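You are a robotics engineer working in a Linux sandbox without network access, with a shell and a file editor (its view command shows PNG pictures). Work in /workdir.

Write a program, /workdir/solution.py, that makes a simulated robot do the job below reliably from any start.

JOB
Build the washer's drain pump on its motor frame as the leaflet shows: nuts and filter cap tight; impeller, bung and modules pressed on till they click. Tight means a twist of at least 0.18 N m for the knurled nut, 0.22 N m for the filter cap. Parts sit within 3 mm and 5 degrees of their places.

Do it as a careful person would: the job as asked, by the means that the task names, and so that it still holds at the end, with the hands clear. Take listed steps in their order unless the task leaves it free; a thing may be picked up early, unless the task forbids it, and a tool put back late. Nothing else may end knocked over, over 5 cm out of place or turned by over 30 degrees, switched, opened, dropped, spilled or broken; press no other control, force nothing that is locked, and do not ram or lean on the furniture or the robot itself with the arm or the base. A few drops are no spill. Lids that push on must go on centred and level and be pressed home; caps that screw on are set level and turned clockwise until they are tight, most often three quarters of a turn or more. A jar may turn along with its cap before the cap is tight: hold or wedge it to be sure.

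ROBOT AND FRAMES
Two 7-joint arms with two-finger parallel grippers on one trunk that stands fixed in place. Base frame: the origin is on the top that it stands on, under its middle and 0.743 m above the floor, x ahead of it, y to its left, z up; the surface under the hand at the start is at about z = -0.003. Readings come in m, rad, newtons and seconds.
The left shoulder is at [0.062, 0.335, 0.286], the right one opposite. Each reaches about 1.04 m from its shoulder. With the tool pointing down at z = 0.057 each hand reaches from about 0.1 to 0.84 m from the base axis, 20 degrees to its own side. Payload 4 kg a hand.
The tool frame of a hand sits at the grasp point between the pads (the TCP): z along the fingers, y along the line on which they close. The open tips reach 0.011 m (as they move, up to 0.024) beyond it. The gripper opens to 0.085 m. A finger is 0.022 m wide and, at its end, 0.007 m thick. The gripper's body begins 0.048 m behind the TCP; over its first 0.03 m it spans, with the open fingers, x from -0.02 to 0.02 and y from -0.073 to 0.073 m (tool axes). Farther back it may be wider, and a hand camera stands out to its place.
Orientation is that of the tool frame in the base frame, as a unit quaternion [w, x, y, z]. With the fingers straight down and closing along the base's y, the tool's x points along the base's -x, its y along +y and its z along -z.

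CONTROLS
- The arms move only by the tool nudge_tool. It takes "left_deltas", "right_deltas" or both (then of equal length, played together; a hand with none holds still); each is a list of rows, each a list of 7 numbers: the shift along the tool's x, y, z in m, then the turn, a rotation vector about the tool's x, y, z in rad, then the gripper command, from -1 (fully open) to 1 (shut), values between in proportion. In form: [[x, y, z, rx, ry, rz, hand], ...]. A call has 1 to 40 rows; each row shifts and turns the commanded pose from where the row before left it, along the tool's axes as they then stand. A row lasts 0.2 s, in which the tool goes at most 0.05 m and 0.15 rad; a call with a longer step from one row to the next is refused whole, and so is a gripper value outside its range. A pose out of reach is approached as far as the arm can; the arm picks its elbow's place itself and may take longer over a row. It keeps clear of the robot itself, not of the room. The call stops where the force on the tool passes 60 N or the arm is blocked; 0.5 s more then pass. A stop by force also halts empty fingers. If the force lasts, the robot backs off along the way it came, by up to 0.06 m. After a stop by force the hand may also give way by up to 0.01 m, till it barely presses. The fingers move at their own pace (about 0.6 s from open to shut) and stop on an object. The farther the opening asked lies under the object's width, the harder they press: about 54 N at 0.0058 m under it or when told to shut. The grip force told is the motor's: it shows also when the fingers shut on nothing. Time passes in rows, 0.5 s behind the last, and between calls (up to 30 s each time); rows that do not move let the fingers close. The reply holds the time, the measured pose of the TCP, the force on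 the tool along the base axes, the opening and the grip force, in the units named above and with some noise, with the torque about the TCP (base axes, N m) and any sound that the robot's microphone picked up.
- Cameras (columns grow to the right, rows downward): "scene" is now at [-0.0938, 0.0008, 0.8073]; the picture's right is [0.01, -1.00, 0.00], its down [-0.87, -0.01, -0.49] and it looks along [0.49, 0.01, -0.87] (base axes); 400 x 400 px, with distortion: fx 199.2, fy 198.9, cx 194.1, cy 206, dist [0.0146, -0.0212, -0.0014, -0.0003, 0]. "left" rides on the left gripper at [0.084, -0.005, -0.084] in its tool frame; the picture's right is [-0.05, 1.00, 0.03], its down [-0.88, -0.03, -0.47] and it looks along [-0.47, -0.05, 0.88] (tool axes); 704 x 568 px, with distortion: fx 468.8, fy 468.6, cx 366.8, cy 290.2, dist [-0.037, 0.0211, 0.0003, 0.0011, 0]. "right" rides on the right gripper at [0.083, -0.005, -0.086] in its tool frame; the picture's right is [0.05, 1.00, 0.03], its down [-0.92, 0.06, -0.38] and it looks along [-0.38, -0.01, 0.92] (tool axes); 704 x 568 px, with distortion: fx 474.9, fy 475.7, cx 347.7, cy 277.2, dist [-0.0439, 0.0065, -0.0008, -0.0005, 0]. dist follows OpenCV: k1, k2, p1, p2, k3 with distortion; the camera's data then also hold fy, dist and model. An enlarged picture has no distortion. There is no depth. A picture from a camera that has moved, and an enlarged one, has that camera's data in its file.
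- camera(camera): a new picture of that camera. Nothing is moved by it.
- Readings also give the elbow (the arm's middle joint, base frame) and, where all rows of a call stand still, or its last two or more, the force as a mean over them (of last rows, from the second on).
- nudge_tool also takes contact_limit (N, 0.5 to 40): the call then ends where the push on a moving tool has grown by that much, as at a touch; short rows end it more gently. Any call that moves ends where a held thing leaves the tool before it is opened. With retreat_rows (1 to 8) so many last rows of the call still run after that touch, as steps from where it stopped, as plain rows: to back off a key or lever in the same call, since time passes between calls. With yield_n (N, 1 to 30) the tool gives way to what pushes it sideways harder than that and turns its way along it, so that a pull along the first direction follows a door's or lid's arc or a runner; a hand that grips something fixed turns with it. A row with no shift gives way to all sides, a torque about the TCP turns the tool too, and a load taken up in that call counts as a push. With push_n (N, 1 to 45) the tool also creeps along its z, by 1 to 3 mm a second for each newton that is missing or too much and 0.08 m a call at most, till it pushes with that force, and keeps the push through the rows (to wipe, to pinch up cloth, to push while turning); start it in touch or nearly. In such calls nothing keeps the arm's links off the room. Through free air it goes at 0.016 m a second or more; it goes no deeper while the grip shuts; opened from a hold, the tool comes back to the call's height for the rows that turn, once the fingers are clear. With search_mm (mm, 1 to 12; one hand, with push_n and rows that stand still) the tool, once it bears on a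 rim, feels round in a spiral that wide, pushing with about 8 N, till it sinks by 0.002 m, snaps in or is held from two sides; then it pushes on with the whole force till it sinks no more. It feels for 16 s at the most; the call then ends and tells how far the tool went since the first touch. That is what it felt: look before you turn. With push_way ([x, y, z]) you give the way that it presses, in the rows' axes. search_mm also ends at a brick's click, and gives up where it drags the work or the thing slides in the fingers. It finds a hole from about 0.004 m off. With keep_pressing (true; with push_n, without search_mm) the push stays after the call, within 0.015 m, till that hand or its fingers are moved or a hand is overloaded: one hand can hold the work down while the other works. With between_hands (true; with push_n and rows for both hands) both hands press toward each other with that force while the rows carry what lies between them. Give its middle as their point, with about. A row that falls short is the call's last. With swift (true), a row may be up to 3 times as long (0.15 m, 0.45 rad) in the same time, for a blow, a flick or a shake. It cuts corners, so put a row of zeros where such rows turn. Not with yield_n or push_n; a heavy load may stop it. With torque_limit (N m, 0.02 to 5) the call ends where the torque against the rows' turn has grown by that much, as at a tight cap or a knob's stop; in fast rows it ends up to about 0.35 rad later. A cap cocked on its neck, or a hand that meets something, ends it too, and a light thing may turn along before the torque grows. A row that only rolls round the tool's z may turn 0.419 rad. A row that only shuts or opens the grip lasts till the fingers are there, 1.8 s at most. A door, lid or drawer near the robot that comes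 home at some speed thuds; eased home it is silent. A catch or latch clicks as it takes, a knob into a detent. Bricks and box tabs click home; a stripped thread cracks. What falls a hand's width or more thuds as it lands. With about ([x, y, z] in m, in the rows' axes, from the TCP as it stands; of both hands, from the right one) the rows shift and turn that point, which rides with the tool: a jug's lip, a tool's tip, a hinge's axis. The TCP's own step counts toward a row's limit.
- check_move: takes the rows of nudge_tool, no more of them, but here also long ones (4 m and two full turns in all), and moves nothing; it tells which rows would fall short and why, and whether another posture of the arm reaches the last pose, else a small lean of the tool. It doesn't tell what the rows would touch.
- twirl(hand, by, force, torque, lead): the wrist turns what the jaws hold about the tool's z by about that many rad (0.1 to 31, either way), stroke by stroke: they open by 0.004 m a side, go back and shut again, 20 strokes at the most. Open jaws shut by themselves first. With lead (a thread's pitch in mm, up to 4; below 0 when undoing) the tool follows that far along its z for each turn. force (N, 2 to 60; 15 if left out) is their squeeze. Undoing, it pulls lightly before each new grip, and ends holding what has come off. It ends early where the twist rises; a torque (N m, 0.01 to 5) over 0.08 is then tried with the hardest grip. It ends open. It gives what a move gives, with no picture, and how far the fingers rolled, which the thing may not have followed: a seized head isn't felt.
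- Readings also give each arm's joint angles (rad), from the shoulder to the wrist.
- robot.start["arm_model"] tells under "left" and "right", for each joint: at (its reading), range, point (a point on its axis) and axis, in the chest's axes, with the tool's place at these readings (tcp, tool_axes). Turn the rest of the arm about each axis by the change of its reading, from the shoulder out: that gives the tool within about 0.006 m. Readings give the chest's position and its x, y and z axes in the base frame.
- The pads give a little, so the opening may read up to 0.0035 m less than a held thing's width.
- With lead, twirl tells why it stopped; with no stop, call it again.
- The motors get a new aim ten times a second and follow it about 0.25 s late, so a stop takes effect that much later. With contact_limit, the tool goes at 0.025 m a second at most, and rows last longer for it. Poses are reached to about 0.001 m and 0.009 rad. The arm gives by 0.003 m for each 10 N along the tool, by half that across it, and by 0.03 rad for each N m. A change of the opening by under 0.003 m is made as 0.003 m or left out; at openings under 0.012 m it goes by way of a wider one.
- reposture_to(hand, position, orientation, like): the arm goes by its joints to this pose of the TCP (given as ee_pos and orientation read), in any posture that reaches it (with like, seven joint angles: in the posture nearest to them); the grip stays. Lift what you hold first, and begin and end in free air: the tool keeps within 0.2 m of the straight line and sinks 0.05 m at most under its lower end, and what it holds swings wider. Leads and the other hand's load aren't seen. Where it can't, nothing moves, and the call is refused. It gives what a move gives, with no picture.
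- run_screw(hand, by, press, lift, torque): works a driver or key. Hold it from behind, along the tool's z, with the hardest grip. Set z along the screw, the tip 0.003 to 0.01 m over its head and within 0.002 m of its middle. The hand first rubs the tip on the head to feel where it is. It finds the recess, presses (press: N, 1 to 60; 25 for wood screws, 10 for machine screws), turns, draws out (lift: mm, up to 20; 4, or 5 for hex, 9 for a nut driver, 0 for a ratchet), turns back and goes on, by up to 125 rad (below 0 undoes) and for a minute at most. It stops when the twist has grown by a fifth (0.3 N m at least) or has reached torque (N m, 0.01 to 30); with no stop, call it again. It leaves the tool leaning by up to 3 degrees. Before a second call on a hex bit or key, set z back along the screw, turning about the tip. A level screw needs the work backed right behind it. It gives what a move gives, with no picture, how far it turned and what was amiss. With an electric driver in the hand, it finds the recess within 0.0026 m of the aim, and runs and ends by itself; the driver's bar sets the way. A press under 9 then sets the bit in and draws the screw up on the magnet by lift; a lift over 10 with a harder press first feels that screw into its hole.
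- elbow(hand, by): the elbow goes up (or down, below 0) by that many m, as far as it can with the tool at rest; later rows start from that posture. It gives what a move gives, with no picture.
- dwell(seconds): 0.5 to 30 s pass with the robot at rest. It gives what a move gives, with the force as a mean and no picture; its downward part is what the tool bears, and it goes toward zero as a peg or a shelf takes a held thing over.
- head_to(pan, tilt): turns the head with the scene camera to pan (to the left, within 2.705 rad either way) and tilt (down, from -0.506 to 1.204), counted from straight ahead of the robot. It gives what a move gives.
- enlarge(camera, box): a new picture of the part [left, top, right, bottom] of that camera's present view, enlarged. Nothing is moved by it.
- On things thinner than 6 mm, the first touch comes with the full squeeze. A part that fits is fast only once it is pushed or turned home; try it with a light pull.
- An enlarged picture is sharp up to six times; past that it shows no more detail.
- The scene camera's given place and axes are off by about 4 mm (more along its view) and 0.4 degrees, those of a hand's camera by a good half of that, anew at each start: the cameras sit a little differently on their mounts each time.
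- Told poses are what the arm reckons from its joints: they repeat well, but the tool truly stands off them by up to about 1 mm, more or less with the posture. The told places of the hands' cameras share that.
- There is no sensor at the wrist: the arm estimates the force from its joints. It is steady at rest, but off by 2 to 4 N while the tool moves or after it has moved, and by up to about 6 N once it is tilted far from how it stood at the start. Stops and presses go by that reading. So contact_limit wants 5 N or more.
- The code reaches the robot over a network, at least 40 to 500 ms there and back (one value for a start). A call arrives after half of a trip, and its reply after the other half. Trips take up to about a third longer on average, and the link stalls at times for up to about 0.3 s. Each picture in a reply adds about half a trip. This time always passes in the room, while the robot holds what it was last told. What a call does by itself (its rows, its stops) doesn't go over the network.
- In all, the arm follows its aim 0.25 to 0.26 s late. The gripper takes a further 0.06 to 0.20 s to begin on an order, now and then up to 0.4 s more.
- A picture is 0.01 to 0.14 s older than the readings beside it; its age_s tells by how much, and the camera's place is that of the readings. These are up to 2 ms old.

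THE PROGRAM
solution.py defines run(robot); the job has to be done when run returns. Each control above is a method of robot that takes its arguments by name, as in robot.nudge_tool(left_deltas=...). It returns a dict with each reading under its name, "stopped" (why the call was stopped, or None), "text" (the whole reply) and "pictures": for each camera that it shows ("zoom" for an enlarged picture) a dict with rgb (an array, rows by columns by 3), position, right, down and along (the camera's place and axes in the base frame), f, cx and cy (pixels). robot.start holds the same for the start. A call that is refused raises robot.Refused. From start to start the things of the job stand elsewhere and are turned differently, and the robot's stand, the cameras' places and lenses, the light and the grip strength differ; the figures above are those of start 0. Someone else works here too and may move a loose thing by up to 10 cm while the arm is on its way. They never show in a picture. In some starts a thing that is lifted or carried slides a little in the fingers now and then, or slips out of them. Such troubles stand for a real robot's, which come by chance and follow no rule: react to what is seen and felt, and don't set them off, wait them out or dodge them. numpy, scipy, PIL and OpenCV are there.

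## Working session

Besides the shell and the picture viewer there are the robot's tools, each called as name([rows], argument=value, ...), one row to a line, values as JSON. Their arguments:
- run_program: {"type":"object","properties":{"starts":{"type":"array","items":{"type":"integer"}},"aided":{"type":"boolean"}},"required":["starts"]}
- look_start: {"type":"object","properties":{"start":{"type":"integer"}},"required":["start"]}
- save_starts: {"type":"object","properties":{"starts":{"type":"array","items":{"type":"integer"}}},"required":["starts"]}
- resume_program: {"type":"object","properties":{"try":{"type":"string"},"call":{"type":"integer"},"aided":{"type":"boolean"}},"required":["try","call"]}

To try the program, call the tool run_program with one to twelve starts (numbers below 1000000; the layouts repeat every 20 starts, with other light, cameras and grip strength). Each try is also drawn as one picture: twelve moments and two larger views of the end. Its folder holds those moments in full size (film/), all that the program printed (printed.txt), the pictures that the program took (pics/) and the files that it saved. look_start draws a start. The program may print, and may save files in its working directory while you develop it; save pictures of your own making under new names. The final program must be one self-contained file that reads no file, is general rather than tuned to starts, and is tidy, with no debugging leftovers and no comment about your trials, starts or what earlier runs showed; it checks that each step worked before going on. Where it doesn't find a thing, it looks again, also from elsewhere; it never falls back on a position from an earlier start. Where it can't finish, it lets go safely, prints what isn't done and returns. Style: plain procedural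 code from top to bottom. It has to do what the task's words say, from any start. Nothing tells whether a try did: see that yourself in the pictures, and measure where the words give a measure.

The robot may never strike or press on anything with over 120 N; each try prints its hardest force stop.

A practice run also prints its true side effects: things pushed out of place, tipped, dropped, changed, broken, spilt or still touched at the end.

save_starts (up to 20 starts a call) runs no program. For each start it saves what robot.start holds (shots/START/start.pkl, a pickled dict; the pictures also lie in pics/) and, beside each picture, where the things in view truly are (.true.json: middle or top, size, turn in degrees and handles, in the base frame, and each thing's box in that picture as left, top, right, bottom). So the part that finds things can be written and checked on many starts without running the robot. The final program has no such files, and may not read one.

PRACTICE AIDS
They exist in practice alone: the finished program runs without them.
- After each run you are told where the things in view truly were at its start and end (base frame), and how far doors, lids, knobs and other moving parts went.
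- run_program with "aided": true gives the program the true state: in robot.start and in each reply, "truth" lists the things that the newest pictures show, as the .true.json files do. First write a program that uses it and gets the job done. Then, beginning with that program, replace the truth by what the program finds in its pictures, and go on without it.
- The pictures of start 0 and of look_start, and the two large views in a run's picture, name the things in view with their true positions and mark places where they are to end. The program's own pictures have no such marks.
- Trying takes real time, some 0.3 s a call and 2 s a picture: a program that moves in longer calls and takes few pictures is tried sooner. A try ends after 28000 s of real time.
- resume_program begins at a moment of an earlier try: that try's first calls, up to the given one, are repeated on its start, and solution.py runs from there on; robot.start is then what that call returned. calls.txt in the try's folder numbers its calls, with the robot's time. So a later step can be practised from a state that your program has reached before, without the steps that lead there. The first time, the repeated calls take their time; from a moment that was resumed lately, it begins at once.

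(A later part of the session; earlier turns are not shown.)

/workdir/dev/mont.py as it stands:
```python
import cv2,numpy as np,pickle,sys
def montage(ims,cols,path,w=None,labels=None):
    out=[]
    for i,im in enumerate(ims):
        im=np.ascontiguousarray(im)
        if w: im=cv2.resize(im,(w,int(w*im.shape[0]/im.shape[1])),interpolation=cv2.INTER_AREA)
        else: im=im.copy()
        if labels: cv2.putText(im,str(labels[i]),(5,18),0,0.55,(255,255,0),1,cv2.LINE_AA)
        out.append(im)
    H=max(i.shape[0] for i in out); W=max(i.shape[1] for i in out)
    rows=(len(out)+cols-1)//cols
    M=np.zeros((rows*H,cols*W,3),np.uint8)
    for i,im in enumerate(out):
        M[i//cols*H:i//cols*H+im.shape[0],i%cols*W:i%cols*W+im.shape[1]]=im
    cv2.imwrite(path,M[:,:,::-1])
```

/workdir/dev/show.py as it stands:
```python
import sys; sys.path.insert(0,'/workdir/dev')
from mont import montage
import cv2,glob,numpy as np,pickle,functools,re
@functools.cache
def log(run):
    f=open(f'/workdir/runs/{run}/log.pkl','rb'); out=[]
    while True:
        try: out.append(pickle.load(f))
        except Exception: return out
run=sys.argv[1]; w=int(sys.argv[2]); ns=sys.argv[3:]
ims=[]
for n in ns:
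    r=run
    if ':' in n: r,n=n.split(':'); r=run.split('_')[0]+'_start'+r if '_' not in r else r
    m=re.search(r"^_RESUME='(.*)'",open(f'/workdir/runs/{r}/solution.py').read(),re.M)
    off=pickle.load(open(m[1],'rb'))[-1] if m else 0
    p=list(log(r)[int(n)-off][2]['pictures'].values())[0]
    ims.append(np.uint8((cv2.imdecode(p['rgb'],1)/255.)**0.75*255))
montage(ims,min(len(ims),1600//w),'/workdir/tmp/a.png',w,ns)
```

```bash
cd /workdir && cat src/90_fit.py dev/wrap.py
```

```text
# ---------------------------------------------------------------- fitting a part

def frame_shift(hand):
    """How the frame stands off its mapped pose for this hand's camera in the arm's present posture."""
    covers = things()[len(SHAPES["frame"]):]
    if arms[hand]["hold"]:
        covers += shape_of(arms[hand]["hold"]["part"]["kind"], tool(hand) @ arms[hand]["hold"]["pose"])
    frame = arms[hand]["frame"]
    where, support = fit([look(hand)], shape_of("frame"), frame, [0.7 * MM, 0.7 * MM, 0.1 * MM, 0.001, 0.001, 0.003], covers)
    note("frame %.2f" % support, (where[:3, 3] - frame[:3, 3]) / MM)
    return (where if support > 0.4 else frame) @ inverse(world["frame"])


def clicked(reply):
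    return any(sound in str(reply.get("heard")) for sound in ("snap", "click"))


def push(hand, force, **options):
    """Press straight down. Returns whether a click was heard."""
    reply = follow(hand, [aim(hand)] * 8, push_n=force, push_way=(-aim(hand)[2, :3]).tolist(), **options)
    note("push", force, options, reading(hand, "wrist_force"), extra(reply))
    return clicked(reply)


def upright(hand, held, goal, period):
    """The tool's pose that brings the held part to the goal with the least turn that its symmetry allows."""
    twist = yaw_of(inverse(goal) @ tool(hand) @ held)
    return goal @ spin((twist - (wrap(twist, 2 * np.pi * period) if period else 0)) * Z) @ inverse(held)


def lower(hand, target, depth):
    """Lower the held part by that depth onto its pins, feeling for them if need be. Returns whether it is home."""
    kind = arms[hand]["hold"]["part"]["kind"]
    seat = target @ arms[hand]["hold"]["pose"]
    slack = 0.6 * depth if kind in CLICKS + ("seal",) else 2.5 * MM if kind in THREADS else 1.8 * MM
    move(hand, raised(target, depth + 0.008))
    move(hand, raised(target, depth + 0.003))
    if kind == "gasket":
        # On the collar's rim the grip eases, so that the ring gets round, and small circles work it down.
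        move(hand, raised(target, depth - 0.003))
        grip(hand, width_of(kind) - 2.5 * MM)
        circles = np.tile(circle(2.5 * MM, 0, 9), (4, 1)) + np.linspace(depth - 0.004, MM, 36)[:, None] * Z
        cruise(hand, [pose(offset) @ target for offset in circles] + [target])
        look(hand, corners(shape_of(kind, seat)), 0.012); note("pic down")
        return True
    if kind in ("seal", "buffer"):
        # These rings slide in the light grip, so they are looked at once they are on the tip.
        move(hand, raised(target, depth - 0.006), stride=0.002, contact_limit=12)
        note("tip", (tool(hand)[:3, 3] - target[:3, 3] - depth * Z) / MM, reading(hand, "wrist_force"))
        if gap(tool(hand) @ check_hold(hand), seat)[1] > 0.15:
            return False
    home = clicked(move(hand, raised(target, -0.003), stride=0.003, contact_limit=20 if kind in SQUEEZES else 8))
    note("lowered", (tool(hand)[:3, 3] - target[:3, 3]) / MM, reading(hand, "wrist_force"), state["reply"]["stopped"] is not None, state["reply"].get("heard"))
    if tool(hand)[2, 3] - target[2, 3] > slack:
        home = push(hand, 12, search_mm=3)
        note("searched", (tool(hand)[:3, 3] - target[:3, 3]) / MM)
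    miss = inverse(seat) @ tool(hand) @ check_hold(hand)
    if miss[2, 3] > slack or length(miss[:2, 3]) > 0.004:
        return False
    return home or kind not in CLICKS or any(push(hand, force) for force in (18, 32, 45))


def insert(hand, goal, depth):
    """Take the held part over its pins and leave it at the goal, that depth under their tips."""
    kind = arms[hand]["hold"]["part"]["kind"]
    travel(hand, raised(goal @ inverse(arms[hand]["hold"]["pose"]), depth + 0.016))
    for _ in range(3):
        held = check_hold(hand)
        target = upright(hand, held, frame_shift(hand) @ goal, KINDS[kind]["period"])
        if gap(tool(hand), target)[1] > 0.3:
            raise Trouble(f"the {kind} has turned in the fingers")
        if lower(hand, target, depth):
            note("end", (tool(hand)[:3, 3] - target[:3, 3]) / MM)
            return release(hand, target @ held)
        move(hand, raised(tool(hand), target[2, 3] + depth + 0.014 - tool(hand)[2, 3]), stride=0.008)
    raise Trouble(f"the {kind} does not go on")


def stand_over(part, height, opening, leans=(0,)):
    """Bring a hand over a part on its pins. Returns it and its pose with the tips' low edge at that height."""
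    maps, options = obstacles(part), []
    targets = [downward(apply(part["seat"], height * Z), yaw, lean) @ pose((0.011 * np.sign(lean), 0, -tip_reach(opening)))
               for yaw in np.arange(24) * np.pi / 12 for lean in leans]
    for hand in HANDS:
        points = hand_points(hand, opening + 0.008)
        options += [(effort(hand, raised(target, 0.005), maps, points) + np.dot(gap(tool(hand), target), (0.3, 0.005)),
                     hand, target) for target in targets]
    _, hand, target = min(options, key=lambda option: option[0])
    park(other(hand))
    travel(hand, raised(target, 0.04), min(opening + 0.03, OPEN))
    return hand, frame_shift(hand) @ target


def press_seal(part):
    """Push the seal down the shaft. The hand leans so that an edge of each tip reaches into the collar."""
    opening = 13.5 * MM * world["scale"]
    hand, target = stand_over(part, 11 * MM * world["scale"], opening, (0.45, -0.45))
    follow(hand, [raised(target, 0.03)] * 4, opening)
    move(hand, raised(target, -0.008), stride=0.003, contact_limit=25)
    note("pressed", (tool(hand)[:3, 3] - target[:3, 3]) / MM, reading(hand, "wrist_force"), state["reply"].get("heard"))
    if tool(hand)[2, 3] - target[2, 3] > 1.5 * MM:
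        push(hand, 45)
        note("pushed", (tool(hand)[:3, 3] - target[:3, 3]) / MM)
    move(hand, raised(target, 0.025), stride=0.005)
    move(hand, raised(target, HOVER), 0.06)
    return hand


def screw_tight(part):
    """Turn a nut or the cap, which rests on its thread, until it is tight."""
    kind = part["kind"]
    pitch, torque = THREADS[kind]
    height = part["pose"][2, 3] - part["seat"][2, 3] + (GRIPS[kind][1] - GRIPS[kind][2]) * MM * world["scale"]
    hand, target = stand_over(part, height, width_of(kind))
    follow(hand, [raised(target, 0.03)] * 3, width_of(kind) + 0.008)
    stopped = move(hand, target, stride=0.004, contact_limit=8)["stopped"]
    for _ in range(6):
        if not stopped:
            stopped = call("twirl", hand=hand, by=25, force=30, torque=torque, lead=pitch)["stopped"]
            note("twirl", (tool(hand)[:3, 3] - target[:3, 3]) / MM, extra(state["reply"]))
    reckon_aim(hand, True)
    grip(hand, width_of(kind) + 0.012)
    move(hand, raised(aim(hand), HOVER), stride=0.015)
    if "rose to the torque" not in str(stopped):
        raise Trouble(f"the {kind} did not come tight")
    return hand


def height_seen(hand, part):
    """How high over its seat the hand's camera shows the part on its pins; infinite if it does not."""
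    kind, seat = part["kind"], frame_shift(hand) @ part["seat"]
    poses = [raised(seat, height) @ spin(yaw * Z) for height in np.arange(0, part["depth"] + 0.004, 0.004)
             for yaw in (np.arange(0, np.pi, 0.2) if kind == "cap" else [0])]
    view = look(hand, corners(shape_of(kind, poses[0]) + shape_of(kind, poses[-1])), 0.008)
    where, score = locate(view, kind, poses, 0.003, things(part))
    ray = where[:3, 3] - view["eye"][:3, 3]
    miss = where[:3, 3] - seat[:3, 3]
    miss -= ray * (miss[:2] @ ray[:2]) / (ray[:2] @ ray[:2] + 0.01 * ray @ ray)
    note("pic seat", kind, "%.2f" % score, miss / MM)
    return miss[2] if score > 0.45 and length(miss[:2]) < 0.003 else np.inf


def check_seat(hand, part):
    """See, from more sides if in doubt, how high over its seat the part is, and note its pose."""
    height = height_seen(hand, part) if hand else np.inf
    for side in (0.5, -0.5, 1):
        if height > SEATED:
            hand = visit(apply(part["seat"], corners(shape_of(part["kind"]))[:, 2].max() * Z),
                         side * np.pi + np.array([0, 0.5, -0.5]), (0, 0.2), (0.17, 0.22))
            height = min(height, height_seen(hand, part) if hand else np.inf)
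    part["pose"] = part["seat"] if height <= SEATED else raised(part["seat"], height) if height < 1 else None
    return height


def bring(part):
    """Take a part from wherever it lies and put it on its pins. Returns the hand that did."""
    kind = part["kind"]
    for _ in range(4):
        if kind in MODULES and not part["slot_known"] and abs(part["pose"][2, 2]) < 0.5:
            find_slot(part)
        step = plan(part, raised(part["seat"], part["short"]), part["barred"])
        note("== plan", kind, step["hand"], "%.2f" % step["cost"], "lean %.0f" % np.degrees(np.arcsin((part["pose"] @ step["grasp"])[2, 0])), "halfway" * ("halfway" in step))
        take(part, step["hand"], step["grasp"])
        part["barred"] = []
        if "halfway" not in step:
            insert(step["hand"], step["goal"], part["depth"] - part["short"])
            return step["hand"]
        set_down(step["hand"], step["goal"])
    raise Trouble(f"no grasp takes the {kind} to its seat")


def fit_part(part):
    """Fit a part, going on from wherever it is now, and check that it sits."""
    kind, seat, hand = part["kind"], part["seat"], None
    if part["pose"] is None:
        find_again(part)
    if kind not in ("seal", "nut", "cap") or length((part["pose"] - seat)[:2, 3]) > 0.003:
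        hand = bring(part)
    if kind in THREADS:
        hand = screw_tight(part)
    elif kind == "seal":
        hand = press_seal(part)
    if check_seat(hand, part) > SEATED:
        part["last"] = seat[:3, 3]
        raise Trouble(f"the {kind} is not in its seat")


# The leaflet's steps. Per part, in mm on the frame: its seat, the height at which it meets its
# pins, and the height at which the fingers leave it.
STEPS = [
    ("rotor", (0, 0, 24), 42, 24),
    ("coil", (29.7, 0, 24), 54, 24), ("coil", (-29.7, 0, 24), 54, 24),
    ("plate", (0, 0, 56), 101.5, 56),
    ("gasket", (0, 0, 64), 80, 64), ("seal", (0, 0, 64), 88, 74),
    ("impeller", (0, 0, 78), 88, 78),
    ("housing", (0, 0, 72), 101.5, 72),
    ("buffer", (66, 0, 78), 101.5, 78), ("buffer", (-66, 0, 78), 101.5, 78),
    ("nut", (66, 0, 87), 101.5, 92), ("nut", (-66, 0, 87), 101.5, 92),
    ("filter", (0, 0, 100.3), 134, 100.3),
    ("cap", (0, 0, 121), 146, 128),
    ("capacitor", (40, -55, 20), 30, 20), ("cut-out", (-40, -55, 20), 30, 20), ("bung", (0, -45, 91.4), 101.5, 91.4),
]


def run(robot):
    wake(robot)
    if not resumed():
        parts[:] = [dict(kind=step[0], pose=None, last=0.4 * X, barred=[], slot_known=False, fitted=False) for step in STEPS]
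        survey()
    for part, (kind, place, entry, left_at) in zip(parts, STEPS):
        if part["fitted"]:
            continue
        for hand in HANDS:
            if "aim" not in arms[hand]: reckon_aim(hand, True)
        checkpoint()
        size = world["scale"] * MM
        part.update(seat=world["frame"] @ pose(size * np.array(place)), depth=size * (entry - place[2]), short=size * (left_at - place[2]))
        for attempt in range(5):
            try:
                for hand in HANDS:
                    let_go(hand)
                fit_part(part)
                part["fitted"] = True
                break
            except Trouble as trouble:
                note("!!!! TROUBLE", trouble)
        else:
            print("not done:", kind)
            break
    for hand in HANDS:
        park(hand)


# ---- dev logging wrapper
import pickle as _pickle, time as _time, os as _os, copy as _copy
np.set_printoptions(precision=2,suppress=True,linewidth=200)
_LOG=open('log.pkl','wb'); _NOTES=open('notes.txt','w'); _N=[0]
def note(*a):
    print(f"[{_N[0]} {state['reply']['time_s']:.0f}s]",*a,file=_NOTES,flush=True)
_STD=('time_s','left_','right_','chest','head','left j','right j')
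def extra(r): return [l for l in r['text'].split('\n') if not l.startswith(_STD)]
def checkpoint():
    k=sum(bool(p.get('fitted')) for p in parts)
    _pickle.dump((world,arms,parts,{n:state[n] for n in ('cameras','chest')},_N[0]),open(f'ck{k:02d}.pkl','wb')); note('CHECKPOINT',k)
    if k>=_STOP: raise _Done()
class _Done(BaseException): pass
_RESUME=None; _STOP=99
def resumed(): return bool(_RESUME)
_wake=wake
def wake(robot):
    if not _RESUME: return _wake(robot)
    w,a,p,st,_N[0]=_pickle.load(open(_RESUME,'rb')); world.update(w); arms.update(a); parts[:]=p; state.update(st,robot=robot,reply=robot.start)
    if 'time_s' not in robot.start: call('dwell',seconds=0.5)
def _pack(r):
    r=dict(r); r['pictures']={k:dict(p,rgb=cv2.imencode('.png',np.asarray(p['rgb']),[cv2.IMWRITE_PNG_COMPRESSION,1])[1]) for k,p in r.get('pictures',{}).items()}; return r
class _Spy:
    def __init__(s,r): s.r=r; s.start=r.start; s.Refused=r.Refused; _pickle.dump(('start',{},_pack(r.start)),_LOG)
    def __getattr__(s,n):
        def f(**k):
            _N[0]+=1
            try: r=getattr(s.r,n)(**k)
            except s.r.Refused as e: _pickle.dump((n,k,str(e)),_LOG); note('REFUSED',n,e); raise
            _pickle.dump((n,k,_pack(r)),_LOG); _LOG.flush(); return r
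        return f
_run=run
def run(robot):
    try: _run(_Spy(robot))
    except _Done: pass
```

```bash
cd /workdir && cat src/30_fit.py src/35_find.py src/37_map.py; cat mk res ex; cat dev/ed.py; tail -3 solution.py
```

```text
# ---------------------------------------------------------------- fitting shapes to pictures
# A view holds an undistorted picture, its lens (f, centre) and the camera's pose (eye).

def tones(rgb):
    """Log brightness and two log colour ratios; shade changes only the first of them."""
    red, green, blue = np.moveaxis(np.log(np.asarray(rgb, np.float32) + 20), -1, 0)
    return np.stack([(red + green + blue) / 3, red - green, (red + green) / 2 - blue], -1)


def project(view, points):
    local = apply(inverse(view["eye"]), points)
    return view["centre"] + view["f"] * local[..., :2] / np.maximum(local[..., 2:], 0.01)


def on_level(view, pixels, height):
    """Where the rays through these pixels meet a level plane."""
    flat = (np.asarray(pixels, float) - view["centre"]) / view["f"]
    rays = flat @ view["eye"][:3, :2].T + view["eye"][:3, 2]
    return view["eye"][:3, 3] + rays * (height - view["eye"][2, 3]) / np.minimum(rays[..., 2:], -0.05)


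def in_picture(view, pixels, margin=2):
    return ((pixels >= margin) & (pixels < np.array(view["rgb"].shape[1::-1]) - 1 - margin)).all(-1)


def sample(image, pixels):
    return cv2.remap(image, np.asarray(pixels, np.float32), None, cv2.INTER_LINEAR,
                     borderMode=cv2.BORDER_REPLICATE)


def edges_of(view, shape, covers, spacing):
    """Visible points along a shape's edges, their normals in the picture, and which lie on outlines."""
    eye = view["eye"][:3, 3]
    points, normals, owner = [], [], []
    for index, body in enumerate(shape):
        hull = cv2.convexHull(project(view, body["points"]).astype(np.float32), returnPoints=False)
        runs = [(body["points"][hull[:, 0]], index)]
        runs += [(rim, -1) for rim, side in body["rims"] if side @ unit(eye - rim.mean(0)) > 0.2]
        for run_points, whose in runs:
            closed = np.vstack([run_points, run_points[:1]])
            steps = np.diff(project(view, closed), axis=0)
            way = np.r_[0, np.cumsum(length(steps))]
            count = int(np.clip(way[-1] * length(closed[0] - eye) / view["f"] / spacing, 8, 400))
            stops = np.interp((np.arange(count) + 0.5) / count * way[-1], way, np.arange(len(way)))
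            first = np.minimum(stops.astype(int), len(steps) - 1)
            points.append(closed[first] + (stops - first)[:, None] * (closed[first + 1] - closed[first]))
            normals.append(unit(steps[first][:, ::-1] * [1, -1]))
            owner.append(np.full(count, whose))
    points, normals, owner = np.vstack(points), np.vstack(normals), np.concatenate(owner)
    seen = in_picture(view, project(view, points))
    seen[seen] = ~hidden(points[seen], eye, shape + covers + view["fingers"], owner[seen])
    return points[seen], normals[seen], owner[seen] >= 0


def nearest_edges(view, pixels, normals, reach):
    """Offsets along the normals to the likeliest edges in the picture, and their strengths (0 to 1)."""
    stride = max(1.0, reach / 6)
    offsets = np.arange(-int(2 * reach / stride) - 3, int(2 * reach / stride) + 4) * stride
    line = pixels[:, None] + offsets[:, None] * normals[:, None]
    sideways = (normals[:, ::-1] * [1, -1])[:, None] * stride
    profile = np.mean([sample(view["tones"], line + k * sideways) for k in (-2.4, -1.2, 0, 1.2, 2.4)], 0)
    slope = length((profile[:, 2:] - profile[:, :-2]) * [1, 1.3, 1.3])
    before, middle, after = slope[:, :-2], slope[:, 1:-1], slope[:, 2:]
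    strength = middle ** 2 / (middle ** 2 + 0.05 ** 2)
    merit = strength * middle ** 0.3 * np.exp(-0.5 * (offsets[2:-2] / reach) ** 2)
    merit *= (middle >= before) & (middle > after)
    best = np.arange(len(pixels)), merit.argmax(1)
    shift = 0.5 * (after - before)[best] / np.maximum((2 * middle - before - after)[best], 1e-6)
    return offsets[2:-2][best[1]] + stride * np.clip(shift, -0.5, 0.5), strength[best] * (merit[best] > 0)


def fit(views, shape, start, play, covers=(), reach=2 * MM, axes=np.eye(3), pivot=None):
    """Refine a shape's pose on the edges in the views. play gives how far it may be off: shifts
    along and turns about the given axes. Returns the pose and the share of its outline that was met."""
    result = start.copy()
    middle = (corners(shape).min(0) + corners(shape).max(0)) / 2 if pivot is None else pivot
    spacing = max(0.6 * MM, length(corners(shape) - middle).max() / 55)
    play = np.maximum(play, 1e-7)
    both = np.kron(np.eye(2), axes)
    reaches = [r for r in reach * 0.7 ** np.arange(12) if r > 0.2 * MM] + [0.18 * MM] * 2
    support = 0.0
    for reach in reaches:
        centre = apply(result, middle)
        rows = []
        for view in views:
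            points, normals, outline = edges_of(view, placed(shape, result), list(covers), spacing)
            if len(points) < 8:
                continue
            local = apply(inverse(view["eye"]), points)
            pixel = local[:, 2] / view["f"]
            width = max(reach / pixel.mean(), 1.0)
            offset, strength = nearest_edges(view, project(view, points), normals, width)
            way = np.c_[normals, -(normals * local[:, :2]).sum(1) / local[:, 2]] @ view["eye"][:3, :3].T
            rows.append(np.c_[np.c_[way, np.cross(points - centre, way)] @ both, offset * pixel,
                              width * pixel, strength, outline])
        if not rows:
            return start, 0.0
        rows = np.vstack(rows)
        slopes, (offset, width, strength, outline) = rows[:, :6], rows[:, 6:].T
        drift = np.r_[centre - apply(start, middle), turn_vector(result @ inverse(start))] @ both
        step = np.zeros(6)
        for tolerance in (1.5, 0.8, 0.5, 0.5):
            agree = strength / (1 + ((offset - slopes @ step) / (tolerance * width)) ** 2) ** 2
            weights = agree * (0.5 + 0.5 * outline) * spacing / (3 * MM) / (0.05 * MM + 0.25 * width) ** 2
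            step = np.linalg.solve(slopes.T @ (weights[:, None] * slopes) + np.diag(play ** -2.0),
                                   slopes.T @ (weights * offset) - drift / play ** 2)
        met = np.abs(offset - slopes @ step) < np.maximum(width, 0.3 * MM)
        support = (strength * met * outline).sum() / max(outline.sum(), 8)
        step = both @ step
        result = pose(centre + step[:3], turn(step[3:])) @ pose(-centre) @ result
    return result, support


# ---------------------------------------------------------------- finding things on the bench

CORNER = np.array([-0.06, -0.84])
world = dict(level=0.0, scale=0.96, cartons=np.zeros((420, 240), np.float32), frame=pose(-Z), leaflet=[])
parts = []


def shape_of(kind, a=np.eye(4)):
    return placed(SHAPES[kind], a, world["scale"] * MM)


def grid(xs, ys):
    return np.stack(np.meshgrid(xs, ys), -1)


def against_bench(view):
    """Hue, colour strength and brightness of each pixel, taken against the bench top round it."""
    height, width = view["rgb"].shape[:2]
    small = view["tones"][4::8, 4::8]
    spots = on_level(view, grid(range(4, width, 8), range(4, height, 8)), world["level"])
    inside = 0.02 + ((np.abs(spots[..., 0] - 0.35) < 0.33) & (np.abs(spots[..., 1]) < 0.5))
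    inside = inside * (small[..., 0] > np.percentile(small[..., 0], 70) - 0.7)
    tint = np.array([0.03, 0.1])
    for spread in (0.15, 0.1, 0.07, 0.05, 0.04):
        weights = inside * np.exp(-0.5 * (length(small[..., 1:] - tint) / spread) ** 2) + 1e-9
        tint = np.average(small[..., 1:].reshape(-1, 2), 0, weights.ravel())
    light = np.median(small[..., 0][weights > 0.3 * weights.max()])
    blur = min(0.07 * view["f"] / 8 / np.median(length(spots - view["eye"][:3, 3])), 40)
    for _ in range(3):
        share = weights * np.exp(-0.5 * ((small[..., 0] - light) / 0.2) ** 2) + 1e-9
        light = cv2.GaussianBlur(share * small[..., 0], (0, 0), blur) / cv2.GaussianBlur(share, (0, 0), blur)
    colour = view["tones"][..., 1:] - np.float32(tint)
    return np.dstack([np.degrees(np.arctan2(colour[..., 1], colour[..., 0])) % 360, length(colour),
                      view["tones"][..., 0] - cv2.resize(np.float32(light), (width, height))])


def painted(view, paints):
    """How well each pixel agrees with one of these paints (0 to 1)."""
    if "colours" not in view:
        view["colours"] = against_bench(view)
        detail = length(view["tones"] - cv2.GaussianBlur(view["tones"], (0, 0), 1.5))
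        view["detail"] = np.uint8(255 * np.clip(cv2.blur(detail, (5, 5)) / 0.02 - 0.4, 0, 1))
    if paints not in view:
        ranges = np.float32([PAINTS[name] for name in paints.split()])
        inside = [(np.minimum(view["colours"] - low, high - view["colours"]) / np.float32([10, 0.1, 0.16])).min(-1)
                  for low, high in ranges.transpose(0, 2, 1)]
        view[paints] = np.uint8(255 * np.clip(0.5 + np.max(inside, 0), 0, 1))
    return view[paints] / np.float32(255)


def covered(view, pixels, shape, distance=2.0):
    """Which pixels show the shape within that distance of the camera."""
    eye = view["eye"][:3, 3]
    rays = unit((pixels - view["centre"]) / view["f"] @ view["eye"][:3, :2].T + view["eye"][:3, 2])
    return hidden(eye + distance * rays, eye, shape)


def distinct(found, distance, angle):
    """The (pose, score) entries, best first, without those that lie near a better one."""
    kept = []
    for where, score in sorted(found, key=lambda entry: -entry[1])[:30]:
        if not any(np.less(gap(where, better), (distance, angle)).all() for better, _ in kept):
            kept.append((where, score))
    return kept


def match(view, shape, poses, spread, paints, covers):
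    """The poses, each shifted on the bench by up to spread to where its edges fit best; best first."""
    size = length(np.ptp(corners(shape), axis=0))
    middle = apply(poses[0], corners(shape).mean(0))
    pixel = length(middle - view["eye"][:3, 3]) / view["f"]
    step = max(1.0, min(size / 30, 0.001 + size / 80) / pixel)
    slack = int(spread / pixel / step) + 1
    half = int(1.1 * size / pixel / step) + slack
    origin = project(view, middle) - half * step
    window = origin + step * grid(range(2 * half + 1), range(2 * half + 1))
    patch = sample(cv2.blur(view["tones"], (int(step) | 1,) * 2), window) * np.float32([1, 1.3, 1.3])
    slope_y, slope_x = np.gradient(patch, axis=(0, 1))
    field = ((slope_x + 1j * slope_y) ** 2).sum(-1)
    field *= 1 / (np.abs(field) + 0.3 * ndimage.maximum_filter(np.abs(field), 5) + 0.025 ** 2)
    if paints:
        field *= 0.4 + 0.6 * ndimage.maximum_filter(sample(painted(view, paints), window), 5)
    shifts = grid(range(-slack, slack + 1), range(-slack, slack + 1)).reshape(-1, 2)
    found = []
    for guess in poses:
        points, normals, outline = edges_of(view, placed(shape, guess), covers, 2 * pixel * step)
        cells = np.clip(np.int32((project(view, points) - origin) / step + 0.5), slack, 2 * half - slack)
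        weights = (0.3 + 0.7 * outline) * (normals[:, 0] - 1j * normals[:, 1]) ** 2
        scores = (field.ravel()[(shifts[:, None] + cells) @ [1, 2 * half + 1]] @ weights).real
        place = on_level(view, project(view, middle) + step * shifts[scores.argmax()], middle[2])
        found.append((pose(place - middle) @ guess, scores.max() / (np.abs(weights).sum() + 8)))
    return distinct(found, 9, 0.4)


def paint_share(view, shape, paints, covers):
    """How much better the paints fill the shape's outline than its surroundings, and how much of it shows."""
    outline = project(view, corners(shape))
    low, high = outline.min(0) - 0.15 * np.ptp(outline, axis=0), outline.max(0) + 0.15 * np.ptp(outline, axis=0)
    pixels = grid(*np.linspace(low, high, 28).T).reshape(-1, 2)
    inside = covered(view, pixels, shape)
    seen = in_picture(view, pixels) & ~covered(view, pixels, covers + view["fingers"],
                                               length(corners(shape).mean(0) - view["eye"][:3, 3]))
    values = sample(painted(view, paints), pixels[None])[0]
    shares = [(values * part).sum() / (part.sum() + 3) for part in (seen & inside, seen & ~inside)]
    return shares[0] - 0.7 * shares[1], (seen & inside).sum() / (inside.sum() + 1)


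def resting(kind, place, down, yaw):
    """The pose of a part that lies on the bench with this direction of its own down, its middle over the place."""
    axis = np.cross(down, -Z) if abs(down[2]) < 0.99 else X
    axes = turn(yaw * Z) @ turn(unit(axis) * np.arccos(-unit(down)[2]))
    points = corners(shape_of(kind))
    middle = axes @ (points[:, 2].max() / 2 * Z)
    return pose([*(place - middle)[:2], world["level"] - (points @ axes[2]).min()], axes)


def stances(kind, place, downs):
    """Poses in which a part may lie at the place."""
    step = np.clip(0.016 / np.ptp(corners(shape_of(kind))), 0.1, 0.27)
    return [resting(kind, place, down, yaw) for down in downs
            for yaw in np.arange(0, 2 * np.pi * (KINDS[kind]["period"] if abs(down[2]) > 0.99 else 1) + 0.01, step)]


def likeness(view, kind, where, support, covers):
    """How well the view shows the part at a pose at which that share of its outline was met (0 to 1)."""
    share, seen = paint_share(view, shape_of(kind, where), KINDS[kind]["paints"], covers)
    return support * np.clip(KINDS[kind]["plain"] + 1.7 * share, 0, 1) * min(1, 2 * seen)


def locate(view, kind, poses, spread, covers=()):
    """The pose near one of the given ones at which the view shows the part best, and a score (0 to 1)."""
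    shape, paints, plain, covers = shape_of(kind), KINDS[kind]["paints"], KINDS[kind]["plain"], list(covers)
    size = length(np.ptp(corners(shape), axis=0))
    lift, tilt = (6 * MM, 0.1) if kind == "plate" else (0.05 * MM, 0.002)
    found = []
    for guess, _ in match(view, shape, poses, spread, plain < 0.5 and paints, covers)[:2]:
        where, support = fit([view], shape, guess, [5 * MM, 5 * MM, lift, tilt, tilt, 0.15], covers, MM + size / 50)
        found.append((where, likeness(view, kind, where, support, covers)))
    return max(found, key=lambda entry: entry[1])


def silhouette(view, shape, margin):
    """Which pixels lie within the outlines of the shape's solids or that many pixels off them."""
    mask = np.zeros(view["rgb"].shape[:2], np.uint8)
    for body in shape:
        cv2.fillConvexPoly(mask, cv2.convexHull(np.int32(project(view, body["points"]))), 1)
    return cv2.dilate(mask, np.ones((2 * margin + 1,) * 2)) > 0


def seen_from_above(views, paints, height, covers):
    """Spots of a level 4 mm grid over the bench, and the paint that each view shows there (NaN if it does not)."""
    spots = CORNER + 4 * MM * (grid(range(240), range(420)) + 0.25)
    spots = np.dstack([spots, np.full(spots.shape[:2], world["level"] + height)])
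    layers = []
    for view in views:
        image = np.where(silhouette(view, covers, 3) | silhouette(view, view["fingers"], 10),
                         np.float32(np.nan), painted(view, paints))
        pixels = project(view, spots)
        layers.append(np.where(in_picture(view, pixels), sample(image, pixels), np.nan))
    return spots, np.array(layers)


def likely_places(views, kind, covers, count):
    """Places where the views show a patch of the part's paint and size; likeliest first."""
    width, height = KINDS[kind]["patch"]
    paint = 0
    for paints, weight in ((KINDS[kind]["paints"], 1), ("detail", KINDS[kind]["plain"] ** 2)):
        spots, layers = seen_from_above(views, paints, height * MM, covers)
        paint += weight * np.nansum(layers, 0) / (np.isfinite(layers).sum(0) + 0.5)
    paint *= world["cartons"] < 0.04
    merit = ndimage.gaussian_filter(paint, width / 12) - ndimage.gaussian_filter(paint, width / 4)
    peaks = (merit == ndimage.maximum_filter(merit, width // 4 | 1)) & (merit > 0.03)
    peaks &= (np.abs(spots[..., 0] - 0.41) < 0.41) & (np.abs(spots[..., 1]) < 0.66)
    return spots[peaks][np.argsort(-merit[peaks])[:count]]


def clarity(view, place, covers):
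    """How well a view shows what lies round a place."""
    points = place + circle(0.025, 0, 8)
    seen = in_picture(view, project(view, points)) & ~hidden(points, view["eye"][:3, 3], covers + view["fingers"])
    return seen.mean() ** 2 * view["f"] / length(place - view["eye"][:3, 3])


def search(views, kind, downs, covers, count):
    """Up to count poses at which the views agree on such a part, with their scores; best first."""
    found = []
    for place in likely_places(views, kind, covers, 12):
        if sum(score > 0.7 for _, score in distinct(found, 0.012, 9)) >= count:
            break
        best = sorted(views, key=lambda view: -clarity(view, place, covers))[:3]
        spread = 0.006 + min(0.25 * np.ptp(corners(shape_of(kind))), 0.03)
        sightings = [locate(view, kind, stances(kind, place, downs), spread, covers) for view in best[:2]]
        where, score = max(sightings, key=lambda entry: entry[1])
        if score > 0.3:
            scores = sorted(locate(view, kind, [where], 3 * MM, covers)[1] for view in best)
            found.append((where, (scores[-1] + scores[-min(2, len(scores))]) / 2))
    return distinct(found, 0.012, 9)


def likely_points(views, kind, count):
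    """Points at any height at which several views show a patch of the part's paint and size; likeliest first."""
    width, points, merits = min(KINDS[kind]["patch"][0], 56), [], []
    for height in np.arange(0.005, 0.17, 0.005):
        spots, layers = seen_from_above(views, KINDS[kind]["paints"], height, [])
        narrow, wide = (ndimage.gaussian_filter(np.nan_to_num(layers), (0, blur, blur)) for blur in (width / 12, width / 4))
        merit = np.where(np.isfinite(layers), narrow - wide, 1).min(0)
        merits.append(merit * (np.isfinite(layers).sum(0) > 1) * (world["cartons"] < 0.04))
        points.append(spots)
    merits = np.array(merits)
    peaks = (merits == ndimage.maximum_filter(merits, (7, 5, 5))) & (merits > 0.02)
    return np.array(points)[peaks][np.argsort(-merits[peaks])[:count]]


def search_askew(views, kind, covers):
    """The best pose and score for a part that may lie on or against something, any way up."""
    shape, best = shape_of(kind), (None, 0.0)
    middle, size = corners(shape)[:, 2].max() / 2 * Z, length(np.ptp(corners(shape), axis=0))
    ways = [spin(tilt * axis) @ spin(yaw * Z) @ pose(-middle) for tilt in np.linspace(0, np.pi, 8)
            for axis in circle(1, 0, 1 + int(14 * np.sin(tilt))) for yaw in np.arange(0, 6 * KINDS[kind]["period"] + 0.1, 0.39)]
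    for point in likely_points(views, kind, 8):
        clear = sorted(views, key=lambda view: -clarity(view, point, covers))[:3]
        for where, _ in match(clear[0], shape, [pose(point) @ way for way in ways], 0.003 + size / 8,
                              KINDS[kind]["paints"], covers)[:5]:
            for reach in (2 * MM + size / 25, MM + size / 50):
                where, support = fit(clear, shape, where, [8 * MM] * 3 + [0.3] * 3, covers, reach)
            scores = sorted(likeness(view, kind, where, support, covers) for view in clear)
            best = max(best, (where, np.mean(scores[-2:]) + 0.02 * where[2, 2]), key=lambda entry: entry[1])
        if best[1] > 0.7:
            break
    return best


# ---------------------------------------------------------------- what is in the way
# The bench is mapped as heights over its top, on a grid of 2 mm.

CELL = 2 * MM
MARGINS = np.array([0, 2, 4, 6, 10, 16, 22]) * MM


def rise_across(views, points):
    """How much the brightness rises from column to column of a grid of points, over all rows and views."""
    rises = []
    for view in views:
        pixels = project(view, points)
        light = sample(np.where(silhouette(view, view["fingers"], 10), np.float32(np.nan), view["tones"][..., 0]), pixels)
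        light = np.where(in_picture(view, pixels), light, np.nan)
        rises.append(np.tanh(ndimage.correlate1d(light, [-0.5] * 5 + [0] + [0.5] * 5)))
    return np.nansum(rises, (0, 1)) / (np.isfinite(rises).sum((0, 1)) + 5)


def find_leaflet(views):
    """The shape of the leaflet's board, which leans back behind the frame."""
    backs, sides = np.arange(0.07, 0.22, 0.002), np.arange(-0.34, 0.34, 0.002)
    strip = backs[:, None] * Y + np.linspace(-0.12, 0.12, 25)[:, None, None] * X
    turns = [world["frame"] @ spin(angle * Z) for angle in np.arange(-0.2, 0.2, 0.015)]
    rises = np.array([rise_across(views, apply(turned, strip + 2 * MM * Z)) for turned in turns])
    foot = turns[rises.max(1).argmax()] @ pose(backs[rises.max(0).argmax()] * Y)
    rises = rise_across(views, apply(foot @ spin(SLOPE * X), sides[:, None] * X + np.linspace(0.01, 0.2, 30)[:, None, None] * Y))
    widths = sides - sides[:, None]
    merits = (rises[:, None] - rises) * (np.abs(widths - 0.41) < 0.04)
    left, right = sides[merits.max(1).argmax()], sides[merits.max(0).argmax()]
    return placed(SHAPES["leaflet"], foot @ pose((left + right) / 2 * X), (right - left) / 424)


def carton_heights(views, paints, covers):
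    """Heights of the cartons: they stand as high as all views show card, or labels within card."""
    for view in views:
        card = cv2.morphologyEx(np.uint8(painted(view, paints) > 0.5), cv2.MORPH_OPEN, np.ones((3, 3)))
        regions, _ = ndimage.label(~(cv2.dilate(card, np.ones((5, 5))) > 0) & ~silhouette(view, view["fingers"], 8))
        view["carton"] = cv2.erode(np.uint8(255 * ((np.bincount(regions.ravel()) < 28000)[regions] | (regions == 0))),
                                   np.ones((5, 5)))
    standing, heights = True, np.float32(0)
    for height in np.arange(0.003, 0.23, 0.015):
        _, layers = seen_from_above(views, "carton", height, covers)
        standing = standing & ~(layers < 0.5).any(0) & (layers > 0.5).any(0)
        heights = heights + np.float32(0.015) * standing
    heights = cv2.morphologyEx(heights, cv2.MORPH_CLOSE, np.ones((5, 5)))
    cores = cv2.morphologyEx(np.uint8(heights > 0.04), cv2.MORPH_OPEN, np.ones((9, 9)))
    return cv2.dilate(heights, np.ones((5, 5))) * (heights > 0) * cv2.dilate(cores, np.ones((9, 9)))


def wood_heights(views, covers):
    """Heights of the flat wooden things on the bench."""
    _, layers = seen_from_above(views, "wood", 0.011, covers)
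    regions, _ = ndimage.label(np.nansum(layers, 0) > 0.5 * (np.isfinite(layers).sum(0) + 0.5))
    return np.float32(0.012) * ((np.bincount(regions.ravel()) > 12)[regions] & (regions > 0))


def height_map(shape):
    """The heights of cartons and wood with the solids of a shape added."""
    heights = cv2.resize(world["cartons"], None, fx=2, fy=2, interpolation=cv2.INTER_NEAREST)
    for body in shape:
        outline = cv2.convexHull(np.int32((body["points"][:, :2] - CORNER) / CELL + 0.5))
        cells = cv2.findNonZero(cv2.fillConvexPoly(np.zeros(heights.shape, np.uint8), outline, 1))
        if cells is not None:
            (columns, rows), roof = cells[:, 0].T, body["planes"][body["planes"][:, 2] > 0.1]
            tops = (-((CORNER + CELL * cells[:, 0]) @ roof[:, :2].T + roof[:, 3]) / roof[:, 2]).min(1)
            heights[rows, columns] = np.maximum(heights[rows, columns], tops - world["level"])
    return heights


def things(without=None):
    """The shapes of the frame, the leaflet and every part whose place is known, but for one."""
    known = [part for part in parts if part is not without and part["pose"] is not None]
    return sum((shape_of(part["kind"], part["pose"]) for part in known),
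               shape_of("frame", world["frame"]) + world["leaflet"])


def obstacles(without=None):
    """Height maps of the robot's own stands and all things but one, widened by each of the margins."""
    stands = sum((disc(75, 0, 330, at=place[:2] / MM) for place in (shoulder("left"), shoulder("right"), -0.03 * X)), [])
    heights = height_map(things(without) + placed(stands, np.eye(4), MM))
    return np.array([cv2.dilate(heights, cv2.getStructuringElement(cv2.MORPH_ELLIPSE, (2 * cells + 1,) * 2))
                     for cells in np.int32(np.round(MARGINS / CELL))])


def depths_in(maps, points):
    """How far the points lie under the surface of each height map."""
    columns, rows = np.clip(np.int32((points[:, :2] - CORNER) / CELL + 0.5), 0, np.array(maps.shape[:-3:-1]) - 1).T
    return maps[..., rows, columns] + world["level"] - points[:, 2]


def skin(shape, spacing):
    """Points all over the surface of a shape."""
    points = []
    for body in shape:
        spans = [np.linspace(low, high, int((high - low) / spacing) + 2)
                 for low, high in zip(body["points"].min(0), body["points"].max(0))]
        lattice = np.stack(np.meshgrid(*spans), -1).reshape(-1, 3)
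        outside = (lattice @ body["planes"][:, :3].T + body["planes"][:, 3]).max(1)
        points += [lattice[(outside < 0.5 * MM) & (outside > -0.7 * spacing)],
                   body["points"][::1 + len(body["points"]) // 70]]
    return np.vstack(points)


def hand_points(hand, opening):
    return np.vstack([skin(finger_shape(opening), 7 * MM), skin(wrist_shape(arms[hand]["mount"]), 16 * MM)])


def crowding(maps, target, points):
    """How near these points of the tool come to anything at the target: 0 if well clear, from 1 on in touch."""
    wanted = np.interp(-points[:, 2], [0, 0.09], [0.007, 0.026])
    depths = depths_in(maps, apply(target, points))
    near = depths + np.minimum(MARGINS[:, None], wanted - 0.007) > 0
    return (near * np.clip(1 - MARGINS[:, None] / wanted, 0, 1) ** 2).max() + max(depths[0].max(), 0) / 0.01


#!/bin/bash
# mk [stop] [resume checkpoint]
cd /workdir; cat src/*.py dev/wrap.py > solution.py
[ -n "$1" ] && echo "_STOP=$1" >> solution.py
[ -n "$2" ] && echo "_RESUME='/workdir/runs/$2'" >> solution.py
python -m py_compile solution.py
#!/bin/bash
# res run width : notes + montage of 'pic' notes
cd /workdir; dev/n.sh $1 0 9999 ${3:-140}; python dev/show.py $1 $2 $(grep pic runs/$1/notes.txt | sed 's/\[//; s/ .*//') && echo ok
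#!/bin/bash
# ex experiment checkpoint
cd /workdir; cat src/*.py dev/$1.py dev/wrap.py > solution.py; echo "_RESUME='/workdir/runs/$2'" >> solution.py; python -m py_compile solution.py
def sub(f,a,b):
    import glob
    f=glob.glob('/workdir/src/'+f+'*')[0]; s=open(f).read(); assert s.count(a)>=1,(f,a); open(f,'w').write(s.replace(a,b))
def setfn(f,name,new):
    import glob,re
    f=glob.glob('/workdir/src/'+f+'*')[0]; s=open(f).read(); a=s.index('def '+name+'('); m=re.search(r'\n\n\n',s[a:]); b=a+m.start() if m else len(s)
    open(f,'w').write(s[:a]+new.strip('\n')+s[b:] if new else s[:a]+s[b+3:])
    except _Done: pass
_STOP=10
_RESUME='/workdir/runs/017_start0/ck04.pkl'
```

resume_program(try="017_start0", call=227)

```text
start 0: the program ran to its end; ended at 495 s after 110 calls; force stops 1, the hardest at 64 N; side effects: none; picture: runs/021_start0/film.png
truly, at the start (base frame, m): magnet rotor middle [0.548, 0.143, 0.029], turned -99.0 degrees; copper coil middle [0.515, -0.181, 0.011], turned 139.0 degrees; copper coil middle [0.634, -0.453, 0.011], turned 159.0 degrees; bearing plate middle [0.255, 0.31, 0.008], turned -103.0 degrees; shaft seal middle [0.437, -0.479, 0.003], turned -131.0 degrees; housing gasket middle [0.351, 0.165, 0.001]; pump housing middle [0.342, -0.029, 0.028], turned -139.0 degrees; rubber buffer middle [0.442, 0.163, 0.002], turned 29.0 degrees; lint filter middle [0.35, -0.299, 0.019], turned 68.0 degrees; impeller middle [0.353, -0.165, 0.004], turned 74.0 degrees; knurled nut middle [0.204, 0.179, 0.005], turned -17.0 degrees; knurled nut middle [0.548, -0.154, 0.005], turned 23.0 degrees; filter cap middle [0.433, -0.202, 0.018], turned -67.0 degrees; drain bung middle [0.376, 0.076, 0.006], turned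 44.0 degrees; cut-out module middle [0.434, -0.27, 0.005], turned -12.0 degrees; capacitor module middle [0.352, -0.216, 0.005], turned 132.0 degrees
truly, at the end (base frame, m): magnet rotor middle [0.485, -0.043, 0.052], turned -122.0 degrees; bearing plate middle [0.485, -0.043, 0.063], turned -89.0 degrees; shaft seal middle [0.463, -0.104, 0.066], turned 153.0 degrees; housing gasket middle [0.485, -0.044, 0.064]; pump housing middle [0.342, -0.029, 0.028], turned -139.0 degrees; rubber buffer middle [0.296, -0.331, 0.002], turned -78.0 degrees; lint filter middle [0.35, -0.299, 0.019], turned 68.0 degrees; knurled nut middle [0.204, 0.179, 0.005], turned -17.0 degrees; knurled nut middle [0.548, -0.154, 0.005], turned 23.0 degrees; filter cap middle [0.433, -0.202, 0.018], turned -67.0 degrees; cut-out module middle [0.434, -0.27, 0.005], turned -12.0 degrees; capacitor module middle [0.352, -0.216, 0.005], turned 132.0 degrees; drive belt pack middle [0.372, -0.59, 0.026], turned -90.0 degrees; drain hose pack middle [0.357, 0.5, 0.026], turned -87.0 degrees; wall bracket pack middle [0.351, 0.91, 0.072], turned -172.0 degrees
not done: seal
```

```bash
cd /workdir && ./res 021_start0 266 | grep -v frame
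```

```text
[227] == plan gasket left 0.00 lean -0 
[233] sight gasket left 0.99 [-0.32 0.06 0.03] [0.05 0.12 -0.4]
[239] gripped 49.9 of 55.4, 0 N, 0.35 [0.12 0.04 0.22] [0.38 -0.05 -0.]
[241] gasket share 0.87
[246] gasket share 0.86
[253] pic down
[253] end [-0.18 -0.55 0.34]
[257] pic seat gasket 0.54 [0.85 0.78 -2.22]
[257] == plan seal right 0.22 lean -30 
[263] sight seal right 0.87 [-0.38 0.12 0.01] [-0.04 -0.02 -0.15]
[267] gripped 20.5 of 21.8, 12 N, 0.61 [-0.14 -0.11 -0.01] [-3.05 0.27 1.76]
[269] kept 0.66/0.61
[274] kept 0.67/0.61
[278] tip [0.66 1.23 -2.66] [0.2 1.8 7.6]
[279] kept 0.28/0.61
[279] slip 0.95 [-2.74 -0.05 2.27] [0.02 -14.62 -0.01]
[281] kept 0.97/0.61
[285] tip [0.17 -0.15 -3.42] [0.5 0. 6.7]
[286] kept 0.60/0.61
[287] lowered [0.77 1.15 0.92] [0.5 1.9 8.7] False None
[288] kept 0.16/0.61
[288] slip 0.99 [-7.65 0.39 0.07] [-0.1 -29.03 0.11]
[290] kept 0.99/0.61
[291] !!!! TROUBLE the seal has turned in the fingers
[292] kept 0.99/0.61
[297] kept 0.99/0.61
[301] == plan seal right 0.00 lean 0 
[306] sight seal right 0.98 [-0.48 -1.15 0.01] [-0.01 0. -0.15]
[310] gripped 20.5 of 21.8, 15 N, 0.78 [0.84 0.18 -0.13] [0.19 0.04 -0.]
[312] kept 0.79/0.78
[317] kept 0.81/0.78
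[321] tip [0.7 2.64 -0.58] [-1.1 0. 20.1]
[322] kept 0.26/0.78
[322] slip 0.96 [-2.67 0.22 -9.91] [0.12 -17.89 -0.03]
[324] kept 0.95/0.78
[325] !!!! TROUBLE the seal has turned in the fingers
[326] kept 0.95/0.78
[329] !!!! TROUBLE stopped in row 4 (right hand): the held thing left the tool; the commanded pose is now the measured one
[330] kept 0.46/0.78
[330] slip 0.87 [-0.07 -0.14 0.55] [-0.22 -1.89 -0.59]
[332] !!!! TROUBLE stopped in row 4 (right hand): the held thing left the tool; the commanded pose is now the measured one
[333] kept 0.55/0.78
[333] slip 0.88 [-0.07 0.15 0.65] [0.15 -0.12 -0.08]
[335] !!!! TROUBLE stopped in row 3 (right hand): the force on the tool passed its limit at 64 N (the readings are from after the stop); the
ok
```

```bash
cd /workdir && python dev/show.py 021_start0 330 253 257 267 274 279 281 286 288 317 322 324 333 && echo ok; grep frame runs/021_start0/notes.txt
```

```text
ok
[247 367s] frame 0.79 [0.65 0.24 0.33]
[256 385s] frame 0.81 [ 0.75 -0.09  0.32]
[275 414s] frame 0.77 [ 0.02 -0.26 -0.13]
[282 423s] frame 0.72 [ 0.07 -0.18 -0.19]
[291 435s] frame 0.65 [-0.17 -0.05  0.06]
[318 468s] frame 0.59 [ 0.29  0.17 -0.19]
[325 476s] frame 0.61 [ 0.2   0.22 -0.14]
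```

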